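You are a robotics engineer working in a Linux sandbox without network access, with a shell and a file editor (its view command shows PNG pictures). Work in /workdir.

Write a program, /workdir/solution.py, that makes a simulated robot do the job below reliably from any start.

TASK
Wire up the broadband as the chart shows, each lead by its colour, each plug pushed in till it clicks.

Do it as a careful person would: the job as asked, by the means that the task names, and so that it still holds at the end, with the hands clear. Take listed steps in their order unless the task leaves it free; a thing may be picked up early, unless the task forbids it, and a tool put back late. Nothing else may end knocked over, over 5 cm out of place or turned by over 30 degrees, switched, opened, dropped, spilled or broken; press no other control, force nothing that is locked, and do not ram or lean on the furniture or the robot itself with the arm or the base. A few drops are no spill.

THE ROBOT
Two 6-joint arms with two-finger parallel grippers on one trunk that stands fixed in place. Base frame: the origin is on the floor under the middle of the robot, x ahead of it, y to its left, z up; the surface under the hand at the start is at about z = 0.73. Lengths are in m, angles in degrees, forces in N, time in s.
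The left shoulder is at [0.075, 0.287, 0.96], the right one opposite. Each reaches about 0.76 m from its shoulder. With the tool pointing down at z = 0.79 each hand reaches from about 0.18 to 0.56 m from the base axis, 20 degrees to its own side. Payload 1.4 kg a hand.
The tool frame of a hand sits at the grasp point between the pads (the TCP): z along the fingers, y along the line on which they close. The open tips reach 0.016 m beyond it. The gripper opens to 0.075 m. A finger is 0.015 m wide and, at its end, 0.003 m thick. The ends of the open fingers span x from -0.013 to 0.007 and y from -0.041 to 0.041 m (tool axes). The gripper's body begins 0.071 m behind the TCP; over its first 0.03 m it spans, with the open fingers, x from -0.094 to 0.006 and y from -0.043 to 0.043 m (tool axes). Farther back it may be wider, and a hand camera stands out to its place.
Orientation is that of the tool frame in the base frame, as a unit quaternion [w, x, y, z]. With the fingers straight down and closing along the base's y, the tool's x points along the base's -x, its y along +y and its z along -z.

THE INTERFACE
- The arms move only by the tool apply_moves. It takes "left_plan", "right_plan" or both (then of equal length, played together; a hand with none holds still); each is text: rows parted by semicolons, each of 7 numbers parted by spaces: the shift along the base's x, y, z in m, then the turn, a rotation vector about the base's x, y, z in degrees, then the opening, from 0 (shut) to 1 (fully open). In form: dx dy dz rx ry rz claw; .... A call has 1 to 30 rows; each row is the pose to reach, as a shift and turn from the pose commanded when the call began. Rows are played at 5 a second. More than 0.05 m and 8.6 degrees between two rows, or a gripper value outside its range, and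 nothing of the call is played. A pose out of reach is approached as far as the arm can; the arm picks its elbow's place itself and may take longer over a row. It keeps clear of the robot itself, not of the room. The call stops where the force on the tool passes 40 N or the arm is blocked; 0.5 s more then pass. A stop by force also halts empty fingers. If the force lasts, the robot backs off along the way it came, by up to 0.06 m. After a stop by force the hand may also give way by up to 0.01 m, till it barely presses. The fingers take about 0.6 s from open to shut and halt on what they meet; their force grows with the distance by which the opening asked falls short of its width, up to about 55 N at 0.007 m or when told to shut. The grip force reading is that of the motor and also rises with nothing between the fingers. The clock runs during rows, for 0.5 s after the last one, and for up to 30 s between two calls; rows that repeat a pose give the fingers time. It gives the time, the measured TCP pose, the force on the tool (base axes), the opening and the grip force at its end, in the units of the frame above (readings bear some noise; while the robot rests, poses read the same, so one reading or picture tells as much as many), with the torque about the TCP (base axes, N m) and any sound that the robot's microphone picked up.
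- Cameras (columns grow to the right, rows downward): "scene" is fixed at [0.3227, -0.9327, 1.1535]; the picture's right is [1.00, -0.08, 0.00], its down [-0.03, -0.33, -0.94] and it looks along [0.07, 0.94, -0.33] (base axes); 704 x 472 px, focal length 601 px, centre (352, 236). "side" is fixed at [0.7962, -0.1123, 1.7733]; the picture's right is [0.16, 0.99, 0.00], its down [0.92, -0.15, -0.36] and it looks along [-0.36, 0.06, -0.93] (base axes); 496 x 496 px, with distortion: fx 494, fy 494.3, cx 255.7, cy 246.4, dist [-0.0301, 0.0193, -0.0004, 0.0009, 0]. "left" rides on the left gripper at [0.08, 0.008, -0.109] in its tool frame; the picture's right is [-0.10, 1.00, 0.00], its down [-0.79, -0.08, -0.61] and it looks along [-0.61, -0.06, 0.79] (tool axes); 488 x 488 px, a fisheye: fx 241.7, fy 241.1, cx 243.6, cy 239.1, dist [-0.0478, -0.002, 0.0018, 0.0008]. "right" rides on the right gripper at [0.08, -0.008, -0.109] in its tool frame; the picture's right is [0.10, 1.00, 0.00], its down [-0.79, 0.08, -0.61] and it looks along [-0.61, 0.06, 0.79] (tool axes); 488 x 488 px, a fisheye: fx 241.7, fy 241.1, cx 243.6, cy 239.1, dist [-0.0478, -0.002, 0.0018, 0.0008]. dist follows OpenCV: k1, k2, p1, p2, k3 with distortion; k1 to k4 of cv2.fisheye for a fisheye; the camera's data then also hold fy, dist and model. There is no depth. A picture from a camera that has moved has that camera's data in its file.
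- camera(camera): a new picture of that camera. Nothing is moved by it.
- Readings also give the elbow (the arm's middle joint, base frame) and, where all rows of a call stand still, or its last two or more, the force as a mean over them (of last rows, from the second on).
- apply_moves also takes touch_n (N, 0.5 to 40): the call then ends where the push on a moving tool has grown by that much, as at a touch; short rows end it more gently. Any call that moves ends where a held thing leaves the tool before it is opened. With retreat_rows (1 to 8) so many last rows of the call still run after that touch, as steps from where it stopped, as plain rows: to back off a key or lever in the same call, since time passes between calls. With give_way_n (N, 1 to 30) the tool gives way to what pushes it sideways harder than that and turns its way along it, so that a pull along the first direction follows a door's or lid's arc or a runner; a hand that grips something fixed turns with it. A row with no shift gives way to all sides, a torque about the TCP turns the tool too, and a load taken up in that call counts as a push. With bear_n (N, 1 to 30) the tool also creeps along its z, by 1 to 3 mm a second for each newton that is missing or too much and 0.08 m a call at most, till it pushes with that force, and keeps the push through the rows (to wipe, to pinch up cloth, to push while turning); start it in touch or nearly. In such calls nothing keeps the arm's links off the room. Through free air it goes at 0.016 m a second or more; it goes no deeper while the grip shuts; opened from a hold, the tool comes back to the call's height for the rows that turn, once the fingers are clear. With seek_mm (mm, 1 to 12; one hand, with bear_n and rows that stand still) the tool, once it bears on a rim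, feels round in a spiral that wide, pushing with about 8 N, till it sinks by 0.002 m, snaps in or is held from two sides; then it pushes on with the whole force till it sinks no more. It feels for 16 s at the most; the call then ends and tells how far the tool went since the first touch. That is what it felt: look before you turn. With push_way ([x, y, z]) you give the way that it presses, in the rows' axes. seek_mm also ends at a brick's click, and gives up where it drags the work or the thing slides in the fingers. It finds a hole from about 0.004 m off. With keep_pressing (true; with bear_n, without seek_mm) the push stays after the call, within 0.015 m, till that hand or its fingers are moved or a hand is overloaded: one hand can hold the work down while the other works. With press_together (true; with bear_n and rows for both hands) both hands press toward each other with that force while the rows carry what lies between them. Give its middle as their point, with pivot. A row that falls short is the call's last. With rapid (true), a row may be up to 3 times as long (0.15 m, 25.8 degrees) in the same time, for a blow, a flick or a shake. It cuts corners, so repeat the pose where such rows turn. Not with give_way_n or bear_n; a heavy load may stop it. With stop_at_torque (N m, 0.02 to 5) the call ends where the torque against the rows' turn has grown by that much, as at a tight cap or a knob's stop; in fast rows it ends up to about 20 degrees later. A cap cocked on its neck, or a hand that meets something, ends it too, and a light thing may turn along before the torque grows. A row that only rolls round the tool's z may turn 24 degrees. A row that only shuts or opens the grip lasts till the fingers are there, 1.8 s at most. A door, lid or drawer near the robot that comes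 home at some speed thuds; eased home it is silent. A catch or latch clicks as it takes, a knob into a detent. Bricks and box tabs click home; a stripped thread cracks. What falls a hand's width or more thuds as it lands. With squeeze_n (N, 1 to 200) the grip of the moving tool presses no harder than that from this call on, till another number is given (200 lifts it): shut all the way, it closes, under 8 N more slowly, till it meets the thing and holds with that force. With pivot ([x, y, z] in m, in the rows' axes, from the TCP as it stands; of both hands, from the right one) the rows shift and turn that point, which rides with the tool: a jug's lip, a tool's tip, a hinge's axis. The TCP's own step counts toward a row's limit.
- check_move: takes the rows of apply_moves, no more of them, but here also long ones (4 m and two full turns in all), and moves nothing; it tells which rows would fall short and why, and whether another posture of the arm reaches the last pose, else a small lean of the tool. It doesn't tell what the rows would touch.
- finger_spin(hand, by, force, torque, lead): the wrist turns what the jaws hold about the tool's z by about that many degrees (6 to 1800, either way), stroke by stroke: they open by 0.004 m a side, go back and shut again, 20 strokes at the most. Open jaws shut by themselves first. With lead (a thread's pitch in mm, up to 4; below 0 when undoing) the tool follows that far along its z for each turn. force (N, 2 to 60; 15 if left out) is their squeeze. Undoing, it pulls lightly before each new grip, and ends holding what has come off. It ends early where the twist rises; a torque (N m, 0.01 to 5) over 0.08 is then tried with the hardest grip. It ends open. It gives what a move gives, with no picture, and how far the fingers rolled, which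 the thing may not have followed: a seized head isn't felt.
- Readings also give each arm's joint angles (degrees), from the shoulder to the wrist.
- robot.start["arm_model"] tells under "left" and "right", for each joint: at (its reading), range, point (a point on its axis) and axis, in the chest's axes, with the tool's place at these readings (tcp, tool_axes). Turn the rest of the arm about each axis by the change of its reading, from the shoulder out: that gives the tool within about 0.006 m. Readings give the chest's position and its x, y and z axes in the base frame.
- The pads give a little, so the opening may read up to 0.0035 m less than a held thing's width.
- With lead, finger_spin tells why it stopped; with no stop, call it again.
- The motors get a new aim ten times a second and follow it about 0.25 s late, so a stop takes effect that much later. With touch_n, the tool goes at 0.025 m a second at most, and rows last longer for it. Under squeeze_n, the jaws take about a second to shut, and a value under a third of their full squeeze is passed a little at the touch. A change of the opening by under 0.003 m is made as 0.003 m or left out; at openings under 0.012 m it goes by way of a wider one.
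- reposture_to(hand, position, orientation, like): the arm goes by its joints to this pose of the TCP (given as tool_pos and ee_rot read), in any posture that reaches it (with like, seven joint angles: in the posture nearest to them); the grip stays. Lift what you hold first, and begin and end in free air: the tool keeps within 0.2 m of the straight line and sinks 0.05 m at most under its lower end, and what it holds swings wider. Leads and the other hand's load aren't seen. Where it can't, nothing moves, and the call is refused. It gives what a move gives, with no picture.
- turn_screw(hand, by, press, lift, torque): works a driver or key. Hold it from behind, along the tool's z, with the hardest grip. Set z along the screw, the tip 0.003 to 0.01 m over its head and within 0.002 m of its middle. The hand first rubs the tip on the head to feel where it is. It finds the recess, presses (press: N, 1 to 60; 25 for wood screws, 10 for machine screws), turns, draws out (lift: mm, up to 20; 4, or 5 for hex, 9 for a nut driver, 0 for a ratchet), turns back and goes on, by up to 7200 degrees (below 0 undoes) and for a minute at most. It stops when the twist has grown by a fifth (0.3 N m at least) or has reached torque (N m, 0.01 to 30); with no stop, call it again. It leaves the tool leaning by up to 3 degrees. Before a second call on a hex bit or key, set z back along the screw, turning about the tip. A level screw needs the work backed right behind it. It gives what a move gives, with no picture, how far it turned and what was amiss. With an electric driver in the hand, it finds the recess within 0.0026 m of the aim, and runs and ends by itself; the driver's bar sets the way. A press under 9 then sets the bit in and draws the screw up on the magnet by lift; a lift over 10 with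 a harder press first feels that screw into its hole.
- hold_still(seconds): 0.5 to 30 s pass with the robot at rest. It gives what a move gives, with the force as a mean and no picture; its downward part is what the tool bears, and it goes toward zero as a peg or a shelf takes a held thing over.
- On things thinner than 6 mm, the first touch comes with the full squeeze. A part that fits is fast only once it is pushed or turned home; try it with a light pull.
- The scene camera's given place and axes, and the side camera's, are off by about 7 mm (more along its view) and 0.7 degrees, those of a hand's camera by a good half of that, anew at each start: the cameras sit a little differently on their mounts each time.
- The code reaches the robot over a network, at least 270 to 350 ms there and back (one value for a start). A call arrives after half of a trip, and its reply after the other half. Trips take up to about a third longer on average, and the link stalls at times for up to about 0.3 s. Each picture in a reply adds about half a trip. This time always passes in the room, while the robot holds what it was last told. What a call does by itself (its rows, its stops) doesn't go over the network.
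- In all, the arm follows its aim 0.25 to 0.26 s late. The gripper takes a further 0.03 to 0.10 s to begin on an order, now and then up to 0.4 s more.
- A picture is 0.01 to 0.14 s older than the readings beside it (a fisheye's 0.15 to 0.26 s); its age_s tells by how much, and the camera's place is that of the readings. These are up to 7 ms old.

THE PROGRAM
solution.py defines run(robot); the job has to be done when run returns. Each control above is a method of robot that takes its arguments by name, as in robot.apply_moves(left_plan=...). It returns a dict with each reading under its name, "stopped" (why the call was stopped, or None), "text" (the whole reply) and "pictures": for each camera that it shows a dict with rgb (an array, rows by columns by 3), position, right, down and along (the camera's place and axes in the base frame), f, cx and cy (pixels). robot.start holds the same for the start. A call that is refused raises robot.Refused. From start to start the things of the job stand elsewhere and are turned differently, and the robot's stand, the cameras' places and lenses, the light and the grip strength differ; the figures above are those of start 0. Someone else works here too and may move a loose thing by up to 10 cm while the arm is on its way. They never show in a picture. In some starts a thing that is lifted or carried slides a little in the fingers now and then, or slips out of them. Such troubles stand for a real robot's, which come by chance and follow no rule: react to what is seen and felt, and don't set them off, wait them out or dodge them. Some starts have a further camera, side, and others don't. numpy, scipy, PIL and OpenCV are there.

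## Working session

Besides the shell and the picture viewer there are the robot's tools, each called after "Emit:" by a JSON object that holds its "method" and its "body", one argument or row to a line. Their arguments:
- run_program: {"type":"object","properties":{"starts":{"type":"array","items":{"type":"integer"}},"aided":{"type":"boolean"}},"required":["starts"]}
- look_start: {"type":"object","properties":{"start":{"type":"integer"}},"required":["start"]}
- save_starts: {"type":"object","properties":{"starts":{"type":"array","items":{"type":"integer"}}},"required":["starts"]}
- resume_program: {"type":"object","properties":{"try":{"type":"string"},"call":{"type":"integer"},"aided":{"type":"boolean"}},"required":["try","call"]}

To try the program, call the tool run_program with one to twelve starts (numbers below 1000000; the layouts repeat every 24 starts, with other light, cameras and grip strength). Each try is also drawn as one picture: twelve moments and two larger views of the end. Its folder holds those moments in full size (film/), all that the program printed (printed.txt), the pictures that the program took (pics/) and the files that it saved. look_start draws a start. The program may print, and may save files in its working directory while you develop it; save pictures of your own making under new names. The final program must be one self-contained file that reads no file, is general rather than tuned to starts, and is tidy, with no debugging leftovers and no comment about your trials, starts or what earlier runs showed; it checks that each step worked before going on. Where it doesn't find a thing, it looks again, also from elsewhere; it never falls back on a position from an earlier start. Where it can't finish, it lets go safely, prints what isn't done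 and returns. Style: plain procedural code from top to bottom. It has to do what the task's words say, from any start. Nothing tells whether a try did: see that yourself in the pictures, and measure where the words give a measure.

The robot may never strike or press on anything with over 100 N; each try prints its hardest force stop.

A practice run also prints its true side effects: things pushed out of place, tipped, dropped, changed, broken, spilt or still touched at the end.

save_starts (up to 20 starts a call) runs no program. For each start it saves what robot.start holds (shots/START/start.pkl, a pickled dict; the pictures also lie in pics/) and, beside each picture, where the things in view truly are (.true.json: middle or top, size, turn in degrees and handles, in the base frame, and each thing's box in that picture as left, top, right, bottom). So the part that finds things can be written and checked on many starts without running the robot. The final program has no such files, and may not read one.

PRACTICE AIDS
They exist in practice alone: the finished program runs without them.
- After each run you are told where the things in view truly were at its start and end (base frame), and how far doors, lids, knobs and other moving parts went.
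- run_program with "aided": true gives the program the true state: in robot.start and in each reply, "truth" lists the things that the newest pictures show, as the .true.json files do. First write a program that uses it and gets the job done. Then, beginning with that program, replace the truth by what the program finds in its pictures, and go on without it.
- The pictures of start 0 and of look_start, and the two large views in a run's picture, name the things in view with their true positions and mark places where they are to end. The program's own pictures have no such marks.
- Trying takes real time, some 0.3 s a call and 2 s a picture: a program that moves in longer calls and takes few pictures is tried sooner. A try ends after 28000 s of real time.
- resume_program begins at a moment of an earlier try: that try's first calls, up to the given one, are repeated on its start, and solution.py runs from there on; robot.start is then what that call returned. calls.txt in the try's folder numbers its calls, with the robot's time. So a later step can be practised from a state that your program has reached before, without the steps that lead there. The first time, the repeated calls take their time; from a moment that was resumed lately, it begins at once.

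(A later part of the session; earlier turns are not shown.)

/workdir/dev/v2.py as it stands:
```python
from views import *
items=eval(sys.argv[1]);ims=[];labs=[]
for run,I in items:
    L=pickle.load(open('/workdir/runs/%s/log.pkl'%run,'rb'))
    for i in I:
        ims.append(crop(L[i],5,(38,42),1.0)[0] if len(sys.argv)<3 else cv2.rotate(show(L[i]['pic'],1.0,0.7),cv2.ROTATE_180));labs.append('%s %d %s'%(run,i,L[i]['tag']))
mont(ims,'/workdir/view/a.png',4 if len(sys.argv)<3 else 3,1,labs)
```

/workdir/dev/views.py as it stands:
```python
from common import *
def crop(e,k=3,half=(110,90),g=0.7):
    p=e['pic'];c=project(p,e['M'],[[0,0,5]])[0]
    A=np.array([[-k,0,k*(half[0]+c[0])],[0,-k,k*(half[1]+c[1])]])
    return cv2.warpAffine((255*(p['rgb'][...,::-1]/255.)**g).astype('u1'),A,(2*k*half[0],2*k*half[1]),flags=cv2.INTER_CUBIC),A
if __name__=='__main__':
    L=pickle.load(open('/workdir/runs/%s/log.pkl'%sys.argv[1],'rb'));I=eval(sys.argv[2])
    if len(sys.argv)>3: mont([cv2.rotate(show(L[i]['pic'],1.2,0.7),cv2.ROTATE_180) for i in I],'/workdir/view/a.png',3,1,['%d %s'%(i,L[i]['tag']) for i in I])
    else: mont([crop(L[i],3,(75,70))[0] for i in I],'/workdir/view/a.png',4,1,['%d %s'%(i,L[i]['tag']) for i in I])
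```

```bash
cd /workdir && for s in 2 10; do echo "=== $s"; grep -E "RESULT|PRESS|HELD|HOME|SHIFTS|WAYOUT|GRIP|Traceback|INSPECT|SEEN" runs/017_start$s/log.txt | cut -c1-170; done
```

```text
=== 2
[32 49s] SEEN black ('FIBRE', 'POWER') [ -68. -274.] -8
[32 49s] SEEN black ('BACKUP', '12 V') [ -78. -370.] -7
[32 49s] SEEN blue ('ROUTER', 'LAN') [-72. 164.] 7
[32 49s] SEEN blue ('DRIVE', 'LAN') [-61.  68.] 4
[32 49s] SEEN red ('TELEPHONE', 'LINE') [-165.  386.] 7
[32 49s] SEEN red ('ROUTER', 'PHONE') [-153.  291.] 7
[32 49s] SEEN white ('DRIVE', 'USB') [-154. -178.] -34
[32 49s] SEEN white ('BACKUP', 'USB') [ -93. -104.] -39
[32 49s] SEEN yellow ('ROUTER', 'WAN') [-147.   71.] 23
[32 49s] SEEN yellow ('FIBRE', 'LAN') [-108.  -16.] 18
[34 53s] INSPECT #12 right True [-155. -178.] -35 true-est nose [-2.13 -1.21 -0.5 ] pitch/yaw [0. 0.]
[40 64s] GRIP right opening 29 width 12.0 pitch 36 off [3.08 0.78 1.16]
[44 70s] HELD #14 score 6.3 fit (-1.0 -0.6 -0) true (-0.1 -1.8 -0)
[52 84s] PRESS USB-C True [10.8  0.7  1.6] 22 went [11.6  0.3  2.8] true nose (-5.8 -0.8 -3.0) tilt 0
[55 87s] HOME? #18 USB [-0.8  6.6] true-est nose [-0.5  0.2  0. ] p
[55 87s] ==== RESULT white ('DRIVE', 'USB') home
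[57 90s] INSPECT #19 right False [ -68. -274.] -8 true-est nose [ 0.29 -0.48  0.  ] pitch/yaw [0. 2.]
[57 90s] ==== RESULT black ('FIBRE', 'POWER') lost
[66 108s] SEEN black ('FIBRE', 'POWER') [ -68. -275.] -7
[66 108s] SEEN black ('BACKUP', '12 V') [ -78. -370.] -8
[66 108s] SEEN blue ('ROUTER', 'LAN') [-72. 164.] 8
[66 108s] SEEN blue ('DRIVE', 'LAN') [-62.  68.] 6
[66 108s] SEEN red ('TELEPHONE', 'LINE') [-165.  386.] 8
[66 108s] SEEN red ('ROUTER', 'PHONE') [-152.  291.] 7
[66 108s] SEEN white ('BACKUP', 'USB') [ -90. -104.] -47
[66 108s] SEEN yellow ('ROUTER', 'WAN') [-147.   71.] 25
[66 108s] SEEN yellow ('FIBRE', 'LAN') [-108.  -19.] 24
[69 114s] INSPECT #24 right True [ -77. -370.] -6 true-est nose [-0.6 -0.2  0. ] pitch/yaw [ 0. -0.]
[75 124s] GRIP right opening 28 width 11.1 pitch 36 off [-1.01  0.8   1.23]
[79 130s] HELD #26 score 6.7 fit (0.0 -0.8 0) true (-1.2 -1.6 0)
[87 144s] PRESS barrel True [14.3  0.4  1.6] 22 went [15.3  0.6  2.3] true nose (-7.3 -1.0 -3.0) tilt 0
[90 147s] HOME? #30 12 V [0.  5.2] true-est nose [0. 0. 0.] pitch/y
[90 147s] ==== RESULT black ('BACKUP', '12 V') home
[92 150s] INSPECT #31 right True [ -92. -102.] -47 true-est nose [ 0.73 -1.44  0.  ] pitch/yaw [ 0. -1.]
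[98 161s] GRIP right opening 32 width 15.1 pitch 36 off [-0.08 -0.75  0.69]
[102 168s] HELD #33 score 6.5 fit (-0.0 -0.0 -1) true (1.8 -1.5 -0)
[110 182s] PRESS USB-A True [10.6  2.2 -0.8] 22 went [9.2 2.6 0.3] true nose (-1.0 -3.0 -1.0) tilt 0
[113 186s] HOME? #37 USB [-0.2  3.4] true-est nose [-0.25  0.    0.41
[113 186s] ==== RESULT white ('BACKUP', 'USB') home
[115 190s] INSPECT #38 right True [-61.  68.] 5 true-est nose [ 0.61  1.06 -0.5 ] pitch/yaw [0. 1.]
[121 199s] GRIP right opening 31 width 14.0 pitch 36 off [2.56 2.08 1.93]
[125 206s] HELD #40 score 6.0 fit (-0.0 -0.4 -0) true (0.5 -1.4 -1)
[133 220s] PRESS RJ45 True [15.8 -1.5  1.5] 22 went [16.4 -1.8  2.3] true nose (-4.0 1.2 -2.0) tilt 0
[136 224s] HOME? #44 LAN [-0.2  5.6] true-est nose [-0.25  0.2   0.  
[136 224s] ==== RESULT blue ('DRIVE', 'LAN') home
[138 227s] INSPECT #45 right True [-66. 156.] 57 true-est nose [ 1.14  1.36 -0.5 ] pitch/yaw [0. 1.]
[144 238s] GRIP right opening 31 width 14.1 pitch 36 off [0.02 1.   1.04]
[148 245s] HELD #47 score 6.8 fit (-1.0 -0.4 0) true (-0.6 -2.1 0)
[156 259s] PRESS RJ45 True [15.8 -2.7 -3.1] 22 went [16.7 -2.3 -2.7] true nose (-5.0 2.0 2.0) tilt 0
[159 263s] HOME? #51 LAN [0.2 6.8] true-est nose [-0.25  0.    0.44
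[159 263s] ==== RESULT blue ('ROUTER', 'LAN') home
[163 272s] INSPECT #52 left True [-144.   59.] 20 true-est nose [ 1.56  0.51 -0.5 ] pitch/yaw [0. 1.]
[163 272s] SHIFTS [('[-196.   41.] 20', 4.4, 0, '[-229.   78.] -13'), ('[-196.   41.] 20', 4.4, 0, '[-233.   15.] 26')]
[169 282s] GRIP left opening 26 width 14.1 pitch 14 off [-0.6   0.49  0.71]
[172 287s] ==== RESULT yellow ('ROUTER', 'WAN') shifted
[174 289s] INSPECT #54 left True [-142.  100.] 26 true-est nose [-0.27  0.49 -0.5 ] pitch/yaw [0. 1.]
[180 300s] GRIP left opening 31 width 14.1 pitch 36 off [ 1.51 -1.04  1.11]
[184 306s] HELD #56 score 8.2 fit (-1.0 -0.8 1) true (-0.6 -1.2 -0)
[192 320s] PRESS RJ45 False [15.4  1.9  1.6] 22 went [ 3.8  4.  -0.7] true nose (-5.0 -1.0 -3.0) tilt 0
[194 326s] PRESS RJ45 False [0 0 0] 28 went [-0.1  2.3 -1.4] 
[196 328s] HELD #60 score 8.1 fit (-0.0 -1.2 1) true (-0.3 -1.1 0)
[202 341s] PRESS RJ45 True [16.5 -0.5 -0.6] 22 went [17.1 -0.6 -0.4] true nose (-6.1 1.0 0.4) tilt -1
[205 344s] HOME? #63 WAN [0.2 7.7] true-est nose [-0.25  0.44  0.  
[205 344s] ==== RESULT yellow ('ROUTER', 'WAN') home
[207 347s] INSPECT #64 left True [-152.  291.] 8 true-est nose [-0.71  0.02 -0.5 ] pitch/yaw [0. 0.]
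[207 347s] SHIFTS [('[-172.  288.] 8', 7, 0, '[-152.  266.] 8'), ('[-172.  288.] 8', 7, 0, '[-140.  269.] 8')]
[213 357s] GRIP left opening 18 width 13.6 pitch 14 off [ 0.64 -0.83  0.37]
[216 363s] ==== RESULT red ('ROUTER', 'PHONE') shifted
[218 364s] INSPECT #66 left True [-154.  270.] 6 true-est nose [-0.11  0.29 -0.5 ] pitch/yaw [0. 1.]
[224 374s] GRIP left opening 31 width 14.1 pitch 36 off [-0.01  0.88  0.58]
[228 380s] HELD #68 score 8.2 fit (-1.0 -0.6 0) true (-0.6 -1.6 -0)
[236 394s] PRESS RJ45 True [14.6 -0.3  0.2] 22 went [15.8 -0.4  1. ] true nose (-4.0 1.0 -1.0) tilt 0
[239 398s] HOME? #72 PHONE [0.  6.2] true-est nose [-0.25  0.    0.  
[239 398s] ==== RESULT red ('ROUTER', 'PHONE') home
[241 401s] INSPECT #73 left True [-158.  385.] 50 true-est nose [ 0.19  0.33 -0.5 ] pitch/yaw [0. 0.]
[247 412s] GRIP left opening 31 width 14.1 pitch 36 off [1.5  0.18 1.15]
[251 419s] HELD #75 score 7.5 fit (-1.0 -1.0 0) true (-1.7 -1.9 -0)
[259 433s] PRESS RJ45 True [14.9 -0.6  0.8] 22 went [14.9 -2.2  2.1] true nose (-5.1 1.4 -2.0) tilt 0
[262 436s] HOME? #79 LINE [1. 6.] true-est nose [-1.25  0.44  0.  
[262 436s] ==== RESULT red ('TELEPHONE', 'LINE') home
[266 444s] INSPECT #80 right True [-104.  -17.] -2 true-est nose [ 0.56 -0.21 -0.5 ] pitch/yaw [ 0. -0.]
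[272 453s] GRIP right opening 31 width 14.1 pitch 36 off [-0.38 -0.15  1.08]
[277 460s] HELD #82 score 6.8 fit (-1.0 -1.2 1) true (-0.7 -1.5 -0)
[285 474s] PRESS RJ45 True [15.5  1.7  2.7] 22 went [16.8  2.7  3.8] true nose (-5.0 -1.7 -4.0) tilt 0
[288 477s] HOME? #86 LAN [0.  6.8] true-est nose [-0.25  0.3   0.44
[288 477s] ==== RESULT yellow ('FIBRE', 'LAN') home
[293 485s] INSPECT #88 right True [ -10. -287.] -96 true-est nose [-15.33 -28.13  40.42] pitch/yaw [ -0.81 -84.  ]
[293 485s] SHIFTS [('[  -8. -267.] -96', 7, 0, '[  35. -276.] -25'), ('[  -8. -267.] -96', 7, 0, '[  31. -263.] -25')]
[293 485s] ==== RESULT black ('FIBRE', 'POWER') out of reach
[295 495s] INSPECT #89 right True [ -11. -286.] -96 true-est nose [-14.49 -27.81  40.42] pitch/yaw [ -0.81 -84.  ]
[295 495s] SHIFTS [('[  -9. -266.] -96', 7, 0, '[  34. -275.] -25'), ('[  -9. -266.] -96', 7, 0, '[  31. -262.] -25')]
[295 495s] ==== RESULT black ('FIBRE', 'POWER') out of reach
[297 506s] INSPECT #90 right True [ -10. -286.] -94 true-est nose [-15.2  -28.44  40.42] pitch/yaw [ -0.8 -86. ]
[297 506s] SHIFTS [('[  -9. -266.] -94', 7, 0, '[  34. -274.] -25'), ('[  -9. -266.] -94', 7, 0, '[  31. -262.] -25')]
[297 506s] ==== RESULT black ('FIBRE', 'POWER') out of reach
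[299 516s] INSPECT #91 right True [ -11. -286.] -94 true-est nose [-15.   -28.04  40.42] pitch/yaw [ -0.8 -86. ]
[299 516s] SHIFTS [('[  -9. -266.] -94', 7, 0, '[  34. -274.] -25'), ('[  -9. -266.] -94', 7, 0, '[  30. -262.] -25')]
[299 516s] ==== RESULT black ('FIBRE', 'POWER') out of reach
[301 527s] INSPECT #92 right True [ -10. -286.] -96 true-est nose [-14.47 -28.22  40.42] pitch/yaw [ -0.81 -84.  ]
[301 527s] SHIFTS [('[  -8. -266.] -96', 7, 0, '[  35. -275.] -25'), ('[  -8. -266.] -96', 7, 0, '[  32. -262.] -25')]
[301 527s] ==== RESULT black ('FIBRE', 'POWER') out of reach
[303 538s] INSPECT #93 right True [ -10. -286.] -95 true-est nose [-14.54 -28.16  40.42] pitch/yaw [ -0.81 -85.  ]
[303 538s] SHIFTS [('[  -9. -266.] -95', 7, 0, '[  34. -274.] -25'), ('[  -9. -266.] -95', 7, 0, '[  31. -262.] -25')]
[303 538s] ==== RESULT black ('FIBRE', 'POWER') out of reach
[305 548s] INSPECT #94 right True [ -11. -286.] -95 true-est nose [-15.07 -27.98  40.42] pitch/yaw [ -0.81 -85.  ]
[305 548s] SHIFTS [('[  -9. -266.] -95', 7, 0, '[  34. -275.] -25'), ('[  -9. -266.] -95', 7, 0, '[  31. -262.] -25')]
[305 548s] ==== RESULT black ('FIBRE', 'POWER') out of reach
[307 558s] INSPECT #95 right True [ -10. -286.] -95 true-est nose [-14.67 -28.4   40.42] pitch/yaw [ -0.81 -85.  ]
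[307 558s] SHIFTS [('[  -9. -266.] -95', 7, 0, '[  35. -274.] -25'), ('[  -9. -266.] -95', 7, 0, '[  31. -262.] -25')]
[307 558s] ==== RESULT black ('FIBRE', 'POWER') out of reach
[309 569s] INSPECT #96 right True [ -11. -287.] -94 true-est nose [-15.99 -28.2   40.42] pitch/yaw [ -0.8 -86. ]
[309 569s] SHIFTS [('[  -9. -267.] -94', 7, 0, '[  34. -275.] -25'), ('[  -9. -267.] -94', 7, 0, '[  31. -263.] -25')]
[309 569s] ==== RESULT black ('FIBRE', 'POWER') out of reach
[311 580s] INSPECT #97 right True [ -11. -286.] -96 true-est nose [-14.06 -27.7   40.42] pitch/yaw [ -0.81 -84.  ]
[311 580s] SHIFTS [('[  -9. -266.] -96', 7, 0, '[  34. -274.] -25'), ('[  -9. -266.] -96', 7, 0, '[  31. -262.] -25')]
[311 580s] ==== RESULT black ('FIBRE', 'POWER') out of reach
[313 590s] INSPECT #98 right True [ -18. -292.] 0 true-est nose [ 3.86 -0.08 40.42] pitch/yaw [-1.  0.]
[313 590s] SHIFTS [('[ -38. -292.] 0', 7, 0, '[ -31. -314.] 0'), ('[ -38. -292.] 0', 7, 0, '[ -18. -317.] 0')]
[319 600s] GRIP right opening 18 width 9.8 pitch 14 off [-1.4   0.23  8.31]
[322 607s] ==== RESULT black ('FIBRE', 'POWER') shifted
[329 616s] INSPECT #102 right True [ -10. -288.] -94 true-est nose [-14.68 -29.22  39.58] pitch/yaw [  0.82 -82.  ]
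[329 616s] SHIFTS [('[  -9. -268.] -94', 7, 0, '[  34. -277.] -25'), ('[  -9. -268.] -94', 7, 0, '[  31. -264.] -25')]
[329 616s] ==== RESULT black ('FIBRE', 'POWER') out of reach
[331 626s] INSPECT #103 right True [ -19. -294.] 4 true-est nose [ 3.29  1.25 39.58] pitch/yaw [ 1. -0.]
[337 636s] GRIP right opening 28 width 9.7 pitch 36 off [0.69 1.63 0.74]
[339 640s] ==== RESULT black ('FIBRE', 'POWER') not gripped
[341 642s] INSPECT #105 right True [ -18. -292.] 6 true-est nose [ 2.49 -2.42 39.58] pitch/yaw [ 1. -2.]
[341 642s] SHIFTS [('[ -38. -294.] 6', 7, 0, '[ -31. -313.] 6'), ('[ -38. -294.] 6', 7, 0, '[ -18. -317.] 6')]
[347 651s] GRIP right opening 18 width 9.9 pitch 14 off [ 0.8  -1.61 12.47]
[350 657s] ==== RESULT black ('FIBRE', 'POWER') shifted
=== 10
[32 48s] SEEN black ('FIBRE', 'POWER') [-219. -192.] -14
[32 48s] SEEN black ('BACKUP', '12 V') [-219. -289.] -7
[32 48s] SEEN blue ('ROUTER', 'LAN') [-105.  253.] -18
[32 48s] SEEN blue ('DRIVE', 'LAN') [-112.  159.] -13
[32 48s] SEEN red ('TELEPHONE', 'LINE') [-95. 395.] 11
[32 48s] SEEN red ('ROUTER', 'PHONE') [-80. 301.] 7
[32 48s] SEEN white ('DRIVE', 'USB') [-160. -177.] 3
[32 48s] SEEN white ('BACKUP', 'USB') [-143.  -79.] 6
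[32 48s] SEEN yellow ('ROUTER', 'WAN') [-103.   53.] 25
[32 48s] SEEN yellow ('FIBRE', 'LAN') [-66. -36.] 23
[35 55s] INSPECT #12 left True [-65. -35.] 23 true-est nose [ 1.63  1.01 -0.5 ] pitch/yaw [0. 1.]
[41 65s] GRIP left opening 31 width 14.1 pitch 39 off [ 1.31 -0.94  1.56]
[46 72s] HELD #14 score 5.8 fit (-0.0 -1.0 1) true (-0.1 -3.1 1)
[54 86s] PRESS RJ45 True [15.8 -0.7  2. ] 22 went [16.  -0.9  3. ] true nose (-4.0 1.3 -3.0) tilt 0
[57 89s] HOME? #18 LAN [2. 7.] true-est nose [-0.27  0.3  -0.12
[57 89s] ==== RESULT yellow ('FIBRE', 'LAN') home
[62 99s] INSPECT #19 right True [-178. -177.] 2 true-est nose [16.07 -0.41 -0.5 ] pitch/yaw [0. 1.]
[68 109s] GRIP right opening 29 width 11.5 pitch 36 off [1.6  1.38 3.19]
[72 115s] HELD #21 score 6.0 fit (3.0 5.6 1) true (18.8 1.0 -1)
[81 129s] PRESS USB-C False [22.6  0.6 10.1] 22 went [20.7  2.1 -9.6] true nose (-0.8 -1.8 -13.6) tilt -1
[83 136s] PRESS USB-C False [0 0 0] 28 went [ 0.  -0.9  1.9] 
[84 140s] PRESS USB-C False [-8.4  0.   0. ] -16 went [-3.4 -0.5 -0.4] 
[86 142s] HELD #25 score 0.9 fit (-0.0 0.2 -0) true (-8.2 36.6 -84)
[94 155s] PRESS USB-C False [ 9.6 -1.1  0.2] 22 went [ 7.9 -0.4  1.2] true nose (-11.2 1.2 36.6) tilt -84
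[96 161s] PRESS USB-C False [0 0 0] 28 went [-0.4 -1.3 -1.9] 
[97 166s] PRESS USB-C False [-8.4  0.   0. ] -16 went [-3.  -1.4 -2.1] 
[104 179s] ==== RESULT white ('DRIVE', 'USB') no click
[108 186s] INSPECT #29 left True [-94.  70.] 67 true-est nose [ 0.79  1.9  -0.5 ] pitch/yaw [0. 1.]
[114 197s] GRIP left opening 31 width 14.1 pitch 36 off [ 2.37 -1.69  1.93]
[118 204s] HELD #31 score 7.6 fit (-0.0 0.2 0) true (0.3 -1.1 -0)
[126 218s] PRESS RJ45 True [14.3  0.3 -0.8] 22 went [14.  -0.1 -0.4] true nose (-3.0 1.0 0.0) tilt 0
[129 221s] HOME? #35 WAN [1.2 7.8] true-est nose [-0.25  0.    0.44
[129 221s] ==== RESULT yellow ('ROUTER', 'WAN') home
[131 225s] INSPECT #36 left True [-104.  254.] -17 true-est nose [ 0.1  -0.38  0.06] pitch/yaw [1. 0.]
[137 234s] GRIP left opening 31 width 14.1 pitch 36 off [ 0.92 -0.    1.76]
[141 241s] HELD #38 score 5.6 fit (-0.0 0.0 -1) true (-0.2 0.4 -3)
[149 255s] PRESS RJ45 False [14.7 -0.7  0.7] 22 went [12.3 -1.6  0.8] true nose (-4.1 2.0 0.3) tilt -3
[151 261s] PRESS RJ45 True [0 0 0] 28 went [3.  0.6 0.4] 
[154 264s] HOME? #42 LAN [2.2 6.2] true-est nose [-1.27  0.   -0.12
[154 264s] ==== RESULT blue ('ROUTER', 'LAN') home
[156 267s] INSPECT #43 left True [-71. 301.] 49 true-est nose [-0.46  0.7  -0.5 ] pitch/yaw [0. 0.]
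[156 267s] SHIFTS [('[-71. 301.] 49', 15, 5.5, '[-58. 279.] 25'), ('[-84. 285.] 49', 7, 0, '[-41. 294.] 25')]
[162 278s] GRIP left opening 26 width 14.1 pitch 14 off [ 0.92  0.46 -0.16]
[165 284s] ==== RESULT red ('ROUTER', 'PHONE') shifted
[167 286s] INSPECT #45 left True [-58. 283.] 37 true-est nose [-0.94  1.52 -0.5 ] pitch/yaw [0. 1.]
[167 286s] SHIFTS [('[-58. 283.] 37', 15, 5.5, '[-58. 258.] 25'), ('[-58. 283.] 37', 15, 5.5, '[-46. 262.] 25')]
[173 297s] GRIP left opening 26 width 14.1 pitch 14 off [ 0.53  0.26 -2.55]
[176 302s] ==== RESULT red ('ROUTER', 'PHONE') shifted
[178 305s] INSPECT #47 left True [-59. 262.] 31 true-est nose [-0.33  1.06 -0.5 ] pitch/yaw [0. 1.]
[184 315s] GRIP left opening 31 width 14.1 pitch 36 off [ 2.2  -0.59  1.58]
[188 322s] HELD #49 score 7.0 fit (-0.0 -0.2 0) true (-0.8 -1.2 0)
[196 336s] PRESS RJ45 True [15.6  0.8  1.3] 22 went [16.5  0.4  1.8] true nose (-5.0 0.0 -2.0) tilt 0
[199 339s] HOME? #53 PHONE [0.5 6.7] true-est nose [-0.25  0.    0.  
[199 339s] ==== RESULT red ('ROUTER', 'PHONE') home
[201 342s] INSPECT #54 left True [-94. 391.] 38 true-est nose [-0.69  1.73 -0.5 ] pitch/yaw [0. 1.]
[207 352s] GRIP left opening 31 width 14.1 pitch 36 off [ 1.42 -0.97  2.02]
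[211 358s] HELD #56 score 6.9 fit (-1.0 -0.6 -0) true (-2.6 -1.6 0)
[219 372s] PRESS RJ45 True [15.8 -0.7  1.1] 22 went [18.  -1.6  2.1] true nose (-7.0 1.0 -2.0) tilt 0
[222 375s] HOME? #60 LINE [0.5 6.1] true-est nose [-0.25  0.    0.  
[222 375s] ==== RESULT red ('TELEPHONE', 'LINE') home
[226 382s] INSPECT #61 right True [-224. -298.] -19 true-est nose [-1.13 -1.33  0.  ] pitch/yaw [0. 0.]
[226 382s] SHIFTS [('[-224. -298.] -19', 12, 5.5, '[-246. -311.] -19'), ('[-224. -298.] -19', 12, 5.5, '[-237. -320.] -19')]
[232 392s] GRIP right opening 23 width 11.2 pitch 14 off [-0.45  0.21 -1.69]
[235 397s] ==== RESULT black ('BACKUP', '12 V') shifted
[237 399s] INSPECT #63 right True [-202. -336.] -29 true-est nose [-1.05 -0.95  0.  ] pitch/yaw [0. 0.]
[243 410s] GRIP right opening 28 width 11.2 pitch 36 off [-0.37  0.31  1.07]
[247 416s] HELD #65 score 4.7 fit (-1.0 -1.2 1) true (-1.8 -2.0 0)
[255 430s] PRESS barrel True [13.1  0.3  0.7] 22 went [14.6  1.2  2.1] true nose (-6.3 -1.0 -2.4) tilt 1
[258 433s] HOME? #69 12 V [-0.8  5.1] true-est nose [-0.    0.    0.42
[258 433s] ==== RESULT black ('BACKUP', '12 V') home
[262 439s] INSPECT #71 right True [-141. -129.] 89 true-est nose [-10.93 -15.02  11.7 ] pitch/yaw [-14.56 -58.6 ]
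[268 451s] GRIP right opening 29 width 8.3 pitch 36 off [0.64 0.8  1.17]
[270 455s] ==== RESULT white ('DRIVE', 'USB') not gripped
[274 462s] INSPECT #74 right True [-188. -290.] -59 true-est nose [ 0.12 -1.74 -0.84] pitch/yaw [ 2. -0.]
[274 462s] SHIFTS [('[-188. -290.] -59', 12, 0, '[-128. -255.] -25'), ('[-188. -290.] -59', 12, 0, '[-233. -290.] -25')]
[280 476s] GRIP right opening 23 width 10.9 pitch 14 off [0.47 0.61 1.13]
[283 482s] ==== RESULT black ('FIBRE', 'POWER') shifted
[287 490s] INSPECT #76 left True [-130. -258.] -22 true-est nose [ 0.09 -0.53 -0.42] pitch/yaw [1. 1.]
[293 500s] GRIP left opening 28 width 11.2 pitch 48 off [ 0.23 -0.49  0.99]
[298 508s] HELD #78 score 6.2 fit (0.0 -0.4 0) true (1.3 -1.7 0)
[306 522s] PRESS barrel True [12.1  0.6 -0.1] 22 went [11.5 -0.1  1.6] true nose (-2.3 0.7 -1.0) tilt 0
[309 525s] HOME? #82 POWER [-1.2  4.2] true-est nose [0.  0.3 0. ] pitc
[309 525s] ==== RESULT black ('FIBRE', 'POWER') home
[314 535s] INSPECT #83 right True [-146. -105.] 124 true-est nose [-11.74 -17.01  11.32] pitch/yaw [-13.35 -64.61]
[314 535s] SHIFTS [('[-146. -105.] 124', 13, 5.5, '[-185.  -82.] 34'), ('[-146. -105.] 124', 13, 5.5, '[-181.  -44.] 34')]
[320 548s] GRIP right opening 24 width 8.0 pitch 14 off [-0.59 -0.15 -3.43]
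[323 556s] ==== RESULT white ('DRIVE', 'USB') shifted
[327 561s] INSPECT #86 right True [-152.  -41.] 60 true-est nose [-0.    1.27  0.  ] pitch/yaw [0. 0.]
[333 572s] GRIP right opening 32 width 15.0 pitch 36 off [-0.13 -0.18  0.63]
[337 580s] HELD #88 score 5.8 fit (-1.0 -0.8 -0) true (-0.7 -1.6 -1)
[343 591s] PRESS USB-A True [13.5  0.3 -0. ] 22 went [13.9 -0.3  1.3] true nose (-6.0 -1.0 -1.0) tilt 0
[346 594s] HOME? #91 USB [0.2 4.1] true-est nose [0.75 0.   0.  ] p
[346 594s] ==== RESULT white ('BACKUP', 'USB') home
[352 604s] INSPECT #93 left True [-71.  93.] -3 true-est nose [-0.55 -1.92 -0.5 ] pitch/yaw [ 0. -2.]
[352 604s] SHIFTS [('[-91.  94.] -3', 7, 0, '[-84.  71.] -3'), ('[-54.  92.] -3', 15, 0, '[-84.  71.] -3')]
[358 614s] GRIP left opening 18 width 13.8 pitch 14 off [10.28 -3.76  5.94]
[361 619s] ==== RESULT blue ('DRIVE', 'LAN') shifted
[364 622s] INSPECT #95 left True [-73.  83.] -9 true-est nose [-0.7   0.87 -0.5 ] pitch/yaw [0. 1.]
[364 622s] SHIFTS [('[-93.  86.] -9', 7, 0, '[-86.  61.] -9'), ('[-93.  86.] -9', 7, 0, '[-73.  58.] -9')]
[370 631s] GRIP left opening 18 width 14.1 pitch 14 off [ 2.84 -1.29  0.96]
[373 636s] ==== RESULT blue ('DRIVE', 'LAN') shifted
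[375 638s] INSPECT #97 left True [-83.  66.] -14 true-est nose [ 0.14 -0.1  -0.5 ] pitch/yaw [ 0. -0.]
[381 648s] GRIP left opening 31 width 14.1 pitch 39 off [-0.44 -1.35  1.27]
[385 654s] HELD #99 score 5.0 fit (0.0 -0.4 -0) true (-0.9 -1.4 -1)
[393 668s] PRESS RJ45 True [13.9  0.4 -0.5] 22 went [15.2 -0.7  1. ] true nose (-3.0 0.2 -1.0) tilt 0
[396 672s] HOME? #103 LAN [0.5 5.1] true-est nose [-0.25  0.2   0.  
[396 672s] ==== RESULT blue ('DRIVE', 'LAN') home
[402 684s] INSPECT #105 right True [-210. -229.] 154 true-est nose [3.42 0.73 3.5 ] pitch/yaw [0. 0.]
[402 684s] SHIFTS [('[-210. -229.] 154', 13, 0, '[-185. -229.] 64'), ('[-210. -229.] 154', 13, 0, '[-188. -216.] 64')]
[410 699s] GRIP left opening 24 width 14.1 pitch 28 off [ 0.18 -0.84  0.44]
[413 707s] ==== RESULT white ('DRIVE', 'USB') shifted
[417 716s] INSPECT #107 right True [-197. -221.] 118 true-est nose [1.44 2.15 3.5 ] pitch/yaw [0. 1.]
[423 728s] GRIP right opening 29 width 14.1 pitch 36 off [ 0.49  0.66 -0.56]
[425 732s] ==== RESULT white ('DRIVE', 'USB') not gripped
[427 738s] INSPECT #109 right True [-197. -222.] 118 true-est nose [1.84 2.33 3.5 ] pitch/yaw [0. 1.]
[433 750s] GRIP right opening 29 width 14.1 pitch 36 off [ 0.14  0.4  -0.67]
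[435 754s] ==== RESULT white ('DRIVE', 'USB') not gripped
[437 759s] INSPECT #111 right True [-197. -222.] 119 true-est nose [1.88 1.8  3.5 ] pitch/yaw [0. 0.]
[443 772s] GRIP right opening 29 width 14.1 pitch 36 off [ 1.22 -0.33 -0.25]
[445 776s] ==== RESULT white ('DRIVE', 'USB') not gripped
[447 781s] INSPECT #113 right True [-197. -222.] 120 true-est nose [1.84 1.52 3.5 ] pitch/yaw [ 0. -1.]
[453 793s] GRIP right opening 29 width 14.4 pitch 33 off [ 2.03  0.86 -0.33]
[455 797s] ==== RESULT white ('DRIVE', 'USB') not gripped
[457 802s] INSPECT #115 right True [-197. -222.] 120 true-est nose [1.87 1.03 3.5 ] pitch/yaw [0. 0.]
[463 815s] GRIP right opening 29 width 14.1 pitch 33 off [ 0.82  0.48 -0.45]
[465 819s] ==== RESULT white ('DRIVE', 'USB') not gripped
[467 824s] INSPECT #117 right True [-197. -222.] 120 true-est nose [1.45 1.05 3.5 ] pitch/yaw [0. 0.]
[473 837s] GRIP right opening 29 width 14.1 pitch 33 off [0.83 0.62 0.02]
[475 841s] ==== RESULT white ('DRIVE', 'USB') not gripped
[477 846s] INSPECT #119 right True [-196. -221.] 120 true-est nose [1.44 1.68 3.5 ] pitch/yaw [0. 0.]
[483 859s] GRIP right opening 29 width 14.1 pitch 33 off [ 0.44  0.65 -0.14]
[485 862s] ==== RESULT white ('DRIVE', 'USB') not gripped
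```

View /workdir/runs/017_start2/film.png

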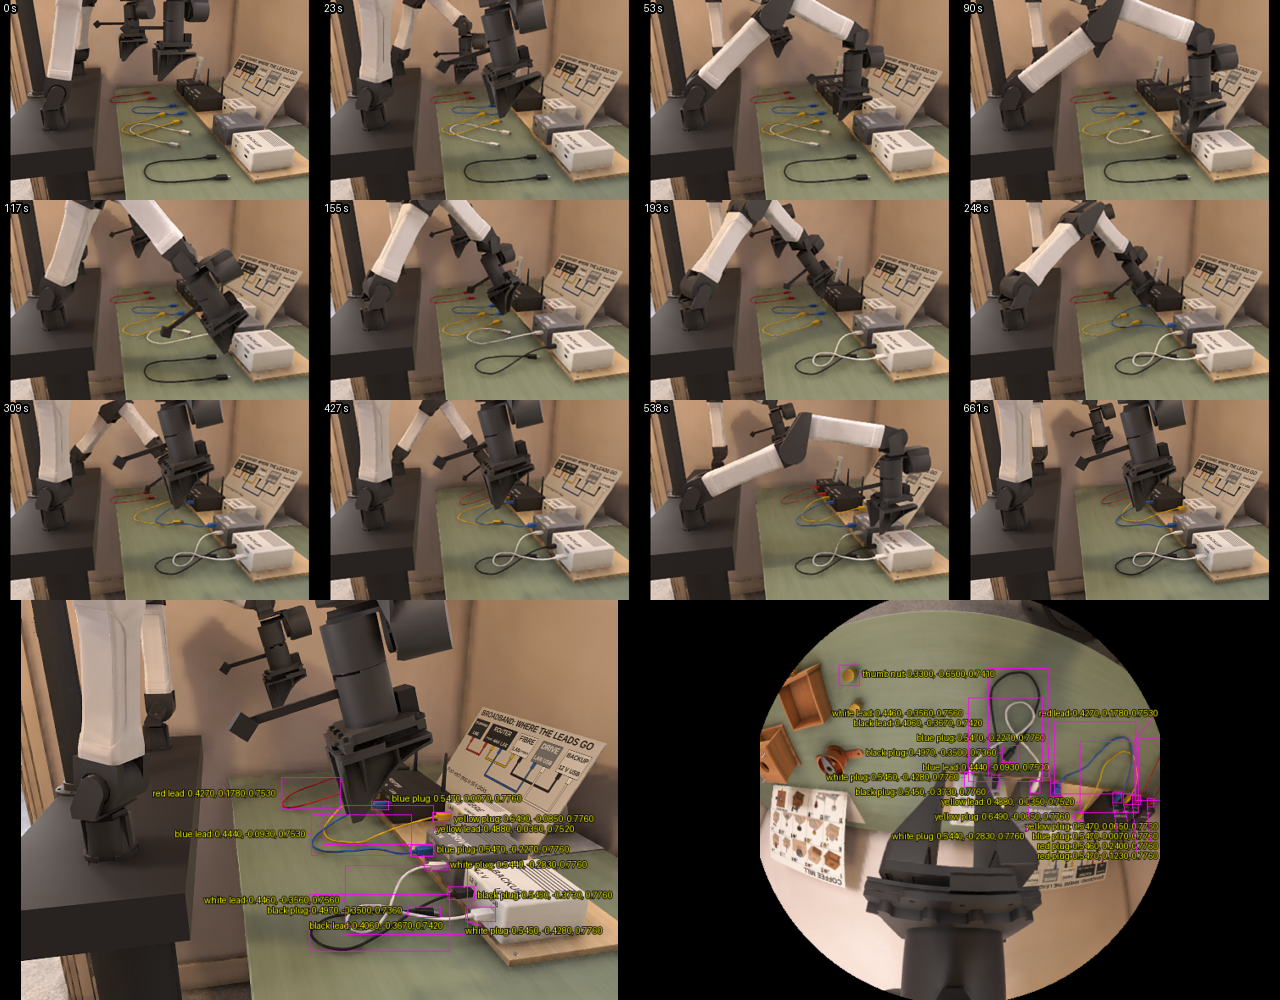

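```bash
cd /workdir && for s in 13 14; do echo "=== $s"; grep -E "RESULT|PRESS.*False|SHIFTS|WAYOUT|GRIP|Traceback|INSPECT|SEEN" runs/017_start$s/log.txt | cut -c1-150 | grep -v -E "SEEN (red|blue|yellow)"; done; cd dev; python v2.py "[('017_start2',[19,88,98]),('017_start10',[19,71,83,105,107,109])]" full
```

```text
=== 13
[32 45s] SEEN black ('FIBRE', 'POWER') [ -92. -349.] 24
[32 45s] SEEN black ('BACKUP', '12 V') [ -51. -435.] 25
[32 45s] SEEN white ('DRIVE', 'USB') [ -65. -246.] -12
[32 45s] SEEN white ('BACKUP', 'USB') [ -46. -153.] -13
[34 50s] INSPECT #12 right True [-70. -37.] 20 true-est nose [ 0.7   0.27 -0.5 ] pitch/yaw [0. 0.]
[40 59s] GRIP right opening 31 width 14.1 pitch 36 off [0.2  1.87 1.39]
[56 82s] ==== RESULT yellow ('FIBRE', 'LAN') home
[59 86s] INSPECT #19 right True [ -66. -246.] -11 true-est nose [-1.04 -0.82 -0.5 ] pitch/yaw [ 0. -1.]
[65 96s] GRIP right opening 29 width 11.7 pitch 36 off [1.71 1.08 1.07]
[80 117s] ==== RESULT white ('DRIVE', 'USB') home
[82 120s] INSPECT #26 right True [ -90. -349.] 25 true-est nose [0.05 0.61 0.  ] pitch/yaw [ 0. -0.]
[88 130s] GRIP right opening 28 width 11.1 pitch 36 off [0.34 0.47 1.29]
[104 154s] ==== RESULT black ('FIBRE', 'POWER') home
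[107 158s] INSPECT #33 right True [ -55. -371.] -71 true-est nose [-0.08 -0.95  0.  ] pitch/yaw [0. 0.]
[113 169s] GRIP right opening 28 width 11.1 pitch 36 off [ 1.83 -0.36  1.25]
[113 169s] WAYOUT [14.   24.25]
[129 194s] ==== RESULT black ('BACKUP', '12 V') home
[131 196s] INSPECT #40 right True [ -47. -152.] -12 true-est nose [-0.2 -0.   0. ] pitch/yaw [0. 0.]
[137 205s] GRIP right opening 32 width 15.0 pitch 36 off [1.1  1.22 1.5 ]
[152 227s] ==== RESULT white ('BACKUP', 'USB') home
[154 232s] INSPECT #47 right True [-77. 157.] 11 true-est nose [ 0.51 -0.33 -0.5 ] pitch/yaw [0. 0.]
[160 241s] GRIP right opening 31 width 14.1 pitch 36 off [0.43 1.35 1.27]
[175 264s] ==== RESULT blue ('DRIVE', 'LAN') home
[179 270s] INSPECT #55 right True [-114.  123.] 58 true-est nose [ 1.21  1.26 -0.5 ] pitch/yaw [0. 1.]
[185 280s] GRIP right opening 31 width 13.9 pitch 36 off [0.82 1.41 1.64]
[200 303s] ==== RESULT blue ('ROUTER', 'LAN') home
[204 311s] INSPECT #62 left True [-202.  252.] -4 true-est nose [-0.18 -0.68 -0.5 ] pitch/yaw [0. 0.]
[204 311s] SHIFTS [('[-222.  253.] -4', 7, 0, '[-202.  227.] -4'), ('[-222.  253.] -4', 7, 0, '[-202.  297.] -4')]
[210 320s] GRIP left opening 18 width 13.6 pitch 14 off [ 0.87 -0.77  0.17]
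[213 325s] ==== RESULT red ('ROUTER', 'PHONE') shifted
[215 326s] INSPECT #64 left True [-202.  229.] -9 true-est nose [-0.48 -0.03 -0.5 ] pitch/yaw [0. 1.]
[215 326s] SHIFTS [('[-222.  233.] -9', 7, 0, '[-215.  208.] -9'), ('[-222.  233.] -9', 7, 0, '[-202.  204.] -9')]
[221 335s] GRIP left opening 18 width 13.6 pitch 14 off [ 1.6  -1.13  0.37]
[224 340s] ==== RESULT red ('ROUTER', 'PHONE') shifted
[226 342s] INSPECT #66 left True [-204.  209.] -16 true-est nose [-0.06 -0.16 -0.5 ] pitch/yaw [ 0. -0.]
[226 342s] SHIFTS [('[-223.  215.] -16', 7, 0, '[-216.  188.] -16'), ('[-223.  215.] -16', 7, 0, '[-204.  184.] -16')]
[232 351s] GRIP left opening 18 width 13.8 pitch 14 off [ 0.83 -0.99 -0.6 ]
[235 356s] ==== RESULT red ('ROUTER', 'PHONE') shifted
[237 358s] INSPECT #68 left True [-205.  190.] -22 true-est nose [-0.78 -0.9  -0.5 ] pitch/yaw [ 0. -0.]
[243 367s] GRIP left opening 31 width 14.1 pitch 36 off [-0.07 -0.1   0.47]
[258 389s] ==== RESULT red ('ROUTER', 'PHONE') home
[260 392s] INSPECT #75 left True [-99.  74.] 61 true-est nose [ 1.62 -0.41 -0.5 ] pitch/yaw [ 0. -2.]
[260 392s] SHIFTS [('[-91.  89.] 61', 15, 0, '[-94. 103.] 25'), ('[-91.  89.] 61', 15, 0, '[-106.  107.] 25')]
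[266 402s] GRIP left opening 26 width 13.9 pitch 14 off [2.03 0.13 0.65]
[269 408s] ==== RESULT yellow ('ROUTER', 'WAN') shifted
[271 410s] INSPECT #77 left True [-91. 106.] 57 true-est nose [ 1.14  0.01 -0.5 ] pitch/yaw [ 0. -1.]
[277 420s] GRIP left opening 31 width 13.9 pitch 36 off [ 2.55 -1.31 -0.94]
[292 443s] ==== RESULT yellow ('ROUTER', 'WAN') home
[294 446s] INSPECT #84 left True [-180.  345.] 52 true-est nose [ 0.25  0.07 -0.5 ] pitch/yaw [ 0. -1.]
[294 446s] SHIFTS [('[-193.  329.] 52', 7, 0, '[-150.  338.] 25'), ('[-193.  329.] 52', 7, 0, '[-175.  313.] 25')]
[300 455s] GRIP left opening 18 width 13.8 pitch 14 off [ 1.  -0.3  1.3]
[303 461s] ==== RESULT red ('TELEPHONE', 'LINE') shifted
[305 463s] INSPECT #86 left True [-150.  345.] 46 true-est nose [-0.25  0.6  -0.5 ] pitch/yaw [ 0. -1.]
[305 463s] SHIFTS [('[-164.  331.] 46', 7, 0, '[-145.  314.] 25'), ('[-164.  331.] 46', 7, 0, '[-133.  318.] 25')]
[311 473s] GRIP left opening 18 width 13.6 pitch 14 off [ 1.06 -0.4   0.68]
[314 478s] ==== RESULT red ('TELEPHONE', 'LINE') shifted
[316 480s] INSPECT #88 left True [-142.  324.] 38 true-est nose [ 0.29  1.41 -0.5 ] pitch/yaw [0. 1.]
[316 480s] SHIFTS [('[-158.  311.] 38', 7, 0, '[-140.  295.] 25'), ('[-158.  311.] 38', 7, 0, '[-127.  298.] 25')]
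[322 490s] GRIP left opening 18 width 13.4 pitch 14 off [ 1.14 -0.43  0.45]
[325 495s] ==== RESULT red ('TELEPHONE', 'LINE') shifted
[327 497s] INSPECT #90 left True [-161.  307.] 31 true-est nose [ 14.15 -14.24  -0.5 ] pitch/yaw [0. 0.]
[333 508s] GRIP left opening 24 width 0.0 pitch 36 off [ 7.31 -4.22  9.61]
[335 511s] ==== RESULT red ('TELEPHONE', 'LINE') not gripped
[337 514s] INSPECT #92 left True [-133.  302.] 37 true-est nose [ 0.22  1.01 -0.5 ] pitch/yaw [0. 1.]
[337 514s] SHIFTS [('[-160.  281.] 37', 4.4, 0, '[-196.  288.] 12'), ('[-160.  281.] 37', 4.4, 0, '[-192.  265.] 32')]
[343 524s] GRIP left opening 15 width 1.7 pitch 14 off [ 1.88 -1.13  1.03]
[346 530s] ==== RESULT red ('TELEPHONE', 'LINE') shifted
[348 532s] INSPECT #94 left True [-202.  317.] 61 true-est nose [-0.02  1.26 -0.5 ] pitch/yaw [ 0. -1.]
[354 542s] GRIP left opening 31 width 14.1 pitch 36 off [-0.13  0.23  1.32]
[369 565s] ==== RESULT red ('TELEPHONE', 'LINE') home
=== 14
[32 45s] SEEN black ('FIBRE', 'POWER') [ -60. -304.] -16
[32 45s] SEEN black ('BACKUP', '12 V') [ -91. -394.] -19
[32 45s] SEEN white ('DRIVE', 'USB') [-104. -248.] 15
[32 45s] SEEN white ('BACKUP', 'USB') [-118. -153.] 11
[34 49s] INSPECT #12 right True [-105. -249.] 16 true-est nose [-1.45  0.95 -0.29] pitch/yaw [ 2. -0.]
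[40 58s] GRIP right opening 29 width 12.1 pitch 36 off [0.25 0.33 1.14]
[55 80s] ==== RESULT white ('DRIVE', 'USB') home
[57 83s] INSPECT #19 right False [ -60. -304.] -16 true-est nose [ 0.24 -0.41  0.  ] pitch/yaw [ 0. -1.]
[57 83s] ==== RESULT black ('FIBRE', 'POWER') lost
[66 100s] SEEN black ('FIBRE', 'POWER') [ -60. -304.] -17
[66 100s] SEEN black ('BACKUP', '12 V') [ -90. -394.] -19
[66 100s] SEEN white ('BACKUP', 'USB') [-118. -152.] 7
[68 104s] INSPECT #24 left True [-75. 346.] -17 true-est nose [-1.1   0.02 -0.5 ] pitch/yaw [0. 1.]
[74 114s] GRIP left opening 31 width 14.0 pitch 36 off [ 0.68 -0.5   1.85]
[89 136s] ==== RESULT red ('ROUTER', 'PHONE') home
[91 139s] INSPECT #31 left True [-44. 432.] 34 true-est nose [-0.51  0.36 -0.5 ] pitch/yaw [0. 1.]
[91 139s] SHIFTS [('[-44. 432.] 34', 15, 5.5, '[-32. 410.] 25'), ('[-44. 432.] 34', 15, 5.5, '[-44. 407.] 25')]
[97 149s] GRIP left opening 26 width 14.0 pitch 28 off [-0.56 -0.92 -2.89]
[100 154s] ==== RESULT red ('TELEPHONE', 'LINE') shifted
[102 156s] INSPECT #33 left True [-30. 411.] 26 true-est nose [-0.37  1.95 -0.5 ] pitch/yaw [0. 2.]
[102 156s] SHIFTS [('[-30. 411.] 26', 15, 5.5, '[-17. 389.] 25'), ('[-30. 411.] 26', 15, 5.5, '[-52. 450.] 25')]
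[108 166s] GRIP left opening 26 width 14.0 pitch 28 off [-0.87 -0.47 -2.38]
[111 172s] ==== RESULT red ('TELEPHONE', 'LINE') shifted
[113 174s] INSPECT #35 left True [-31. 370.] 23 true-est nose [-0.87  0.8  -0.5 ] pitch/yaw [0. 1.]
[113 174s] SHIFTS [('[-31. 370.] 23', 15, 5.5, '[-31. 415.] 23'), ('[-31. 370.] 23', 15, 5.5, '[-53. 409.] 23')]
[119 184s] GRIP left opening 26 width 14.0 pitch 28 off [-1.25  0.28 -2.33]
[122 190s] ==== RESULT red ('TELEPHONE', 'LINE') shifted
[124 192s] INSPECT #37 left True [-31. 411.] 28 true-est nose [-0.42  1.6  -0.5 ] pitch/yaw [0. 2.]
[130 202s] GRIP left opening 24 width 14.0 pitch 36 off [2.1  0.11 1.64]
[130 202s] WAYOUT [ -0. -15.]
[143 222s] PRESS RJ45 False [14.3  0.1 -0.3] 22 went [11.2 -1.2  0.4] true nose (-2.1 1.0 0.3) tilt -3
[148 231s] ==== RESULT red ('TELEPHONE', 'LINE') home
[152 237s] INSPECT #44 right True [ -88. -395.] -20 true-est nose [-0.99 -0.94  0.  ] pitch/yaw [ 0. -0.]
[158 246s] GRIP right opening 28 width 11.0 pitch 36 off [ 0.85 -0.68  1.18]
[170 265s] PRESS barrel False [12.1 -0.1 -0.4] 22 went [10.4 -0.2  1. ] true nose (-4.3 0.0 -1.0) tilt 0
[175 274s] ==== RESULT black ('BACKUP', '12 V') home
[177 277s] INSPECT #51 right True [-118. -152.] 7 true-est nose [0.25 0.84 0.  ] pitch/yaw [0. 0.]
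[183 287s] GRIP right opening 32 width 14.9 pitch 36 off [ 0.24 -0.42  1.6 ]
[198 309s] ==== RESULT white ('BACKUP', 'USB') home
[200 313s] INSPECT #58 right True [-118.  104.] 15 true-est nose [ 0.53  0.45 -0.5 ] pitch/yaw [0. 1.]
[206 322s] GRIP right opening 31 width 14.0 pitch 36 off [0.23 1.03 0.73]
[221 346s] ==== RESULT blue ('DRIVE', 'LAN') home
[223 349s] INSPECT #65 right True [-142.  149.] 71 true-est nose [ 1.25  2.52 -0.5 ] pitch/yaw [0. 2.]
[229 360s] GRIP right opening 31 width 14.0 pitch 36 off [2.18 0.53 1.72]
[244 383s] ==== RESULT blue ('ROUTER', 'LAN') home
[248 391s] INSPECT #72 left True [-97.  35.] -2 true-est nose [ 0.78  0.19 -0.5 ] pitch/yaw [ 0. -0.]
[254 401s] GRIP left opening 31 width 14.0 pitch 36 off [-0.01 -0.66  1.13]
[269 423s] ==== RESULT yellow ('ROUTER', 'WAN') home
[273 431s] INSPECT #79 right True [-100.  -60.] -12 true-est nose [-0.03  0.53 -0.5 ] pitch/yaw [0. 1.]
[279 440s] GRIP right opening 24 width 14.0 pitch 42 off [1.36 0.35 1.81]
[279 440s] WAYOUT [15.  0.]
[296 464s] ==== RESULT yellow ('FIBRE', 'LAN') home
[301 472s] INSPECT #87 right True [ -17. -318.] -54 true-est nose [-1.47 -2.29  0.  ] pitch/yaw [ 0. -1.]
[301 472s] SHIFTS [('[ -59. -269.] -39', 4.4, 0, '[ -42. -231.] -74'), ('[ -68. -263.] -33', 4.4, 0, '[ -45. -234.] -72')]
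[307 482s] GRIP right opening 15 width 0.0 pitch 14 off [-1.7  -4.92  8.73]
[309 486s] ==== RESULT black ('FIBRE', 'POWER') not gripped
[312 490s] INSPECT #89 right True [ -17. -318.] -53 true-est nose [-1.88 -2.84  0.  ] pitch/yaw [ 0. -2.]
[312 490s] SHIFTS [('[ -60. -270.] -38', 4.4, 0, '[ -42. -232.] -74'), ('[ -68. -264.] -32', 4.4, 0, '[ -45. -234.] -72')]
[318 500s] GRIP right opening 15 width 0.0 pitch 14 off [ 0.74 -4.95  9.  ]
[320 503s] ==== RESULT black ('FIBRE', 'POWER') not gripped
[323 508s] INSPECT #91 right True [ -17. -318.] -54 true-est nose [-1.85 -2.32  0.  ] pitch/yaw [ 0. -1.]
[323 508s] SHIFTS [('[ -59. -269.] -39', 4.4, 0, '[ -42. -231.] -74'), ('[ -67. -263.] -33', 4.4, 0, '[ -45. -234.] -72')]
[329 518s] GRIP right opening 15 width 0.0 pitch 14 off [-1.67 -3.52  6.95]
[331 522s] ==== RESULT black ('FIBRE', 'POWER') not gripped
[334 526s] INSPECT #93 right True [ -17. -318.] -54 true-est nose [-1.76 -2.37  0.  ] pitch/yaw [ 0. -1.]
[334 526s] SHIFTS [('[ -59. -269.] -39', 4.4, 0, '[ -42. -231.] -74'), ('[ -67. -263.] -33', 4.4, 0, '[ -45. -234.] -72')]
[340 536s] GRIP right opening 15 width 0.0 pitch 14 off [-2.44 -3.36  5.82]
[342 540s] ==== RESULT black ('FIBRE', 'POWER') not gripped
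[344 542s] INSPECT #95 right True [ -17. -318.] -54 true-est nose [-1.79 -2.15  0.  ] pitch/yaw [ 0. -1.]
[344 542s] SHIFTS [('[  -7. -332.] -54', 12, 0, '[  47. -325.] -25'), ('[  -7. -332.] -54', 12, 0, '[  38. -290.] -25')]
[350 553s] GRIP right opening 15 width 0.0 pitch 14 off [-2.01 -3.53  5.87]
[352 557s] ==== RESULT black ('FIBRE', 'POWER') not gripped
[355 561s] INSPECT #97 right True [ -18. -317.] -54 true-est nose [-1.23 -2.41  0.  ] pitch/yaw [ 0. -1.]
[355 561s] SHIFTS [('[  -8. -331.] -54', 12, 0, '[  47. -324.] -25'), ('[  -8. -331.] -54', 12, 0, '[  38. -289.] -25')]
[361 572s] GRIP right opening 15 width 1.6 pitch 14 off [-0.05 -2.35  2.43]
[364 579s] ==== RESULT black ('FIBRE', 'POWER') shifted
[366 582s] INSPECT #99 right True [ -24. -238.] -28 true-est nose [-1.03 -1.33  0.  ] pitch/yaw [ 0. -1.]
[366 582s] SHIFTS [('[ -42. -229.] -28', 7, 0, '[ -45. -250.] -25'), ('[ -42. -229.] -28', 7, 0, '[ -46. -198.] -25')]
[372 592s] GRIP right opening 18 width 0.0 pitch 14 off [ 3.1   1.28 11.22]
[374 596s] ==== RESULT black ('FIBRE', 'POWER') not gripped
[377 599s] INSPECT #101 right True [ -25. -238.] -27 true-est nose [-0.53 -1.71  0.  ] pitch/yaw [ 0. -2.]
[383 609s] GRIP right opening 21 width 11.0 pitch 36 off [ 1.33 -0.24  0.99]
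[383 609s] WAYOUT [-15.   0.]
[400 634s] ==== RESULT black ('FIBRE', 'POWER') home
```

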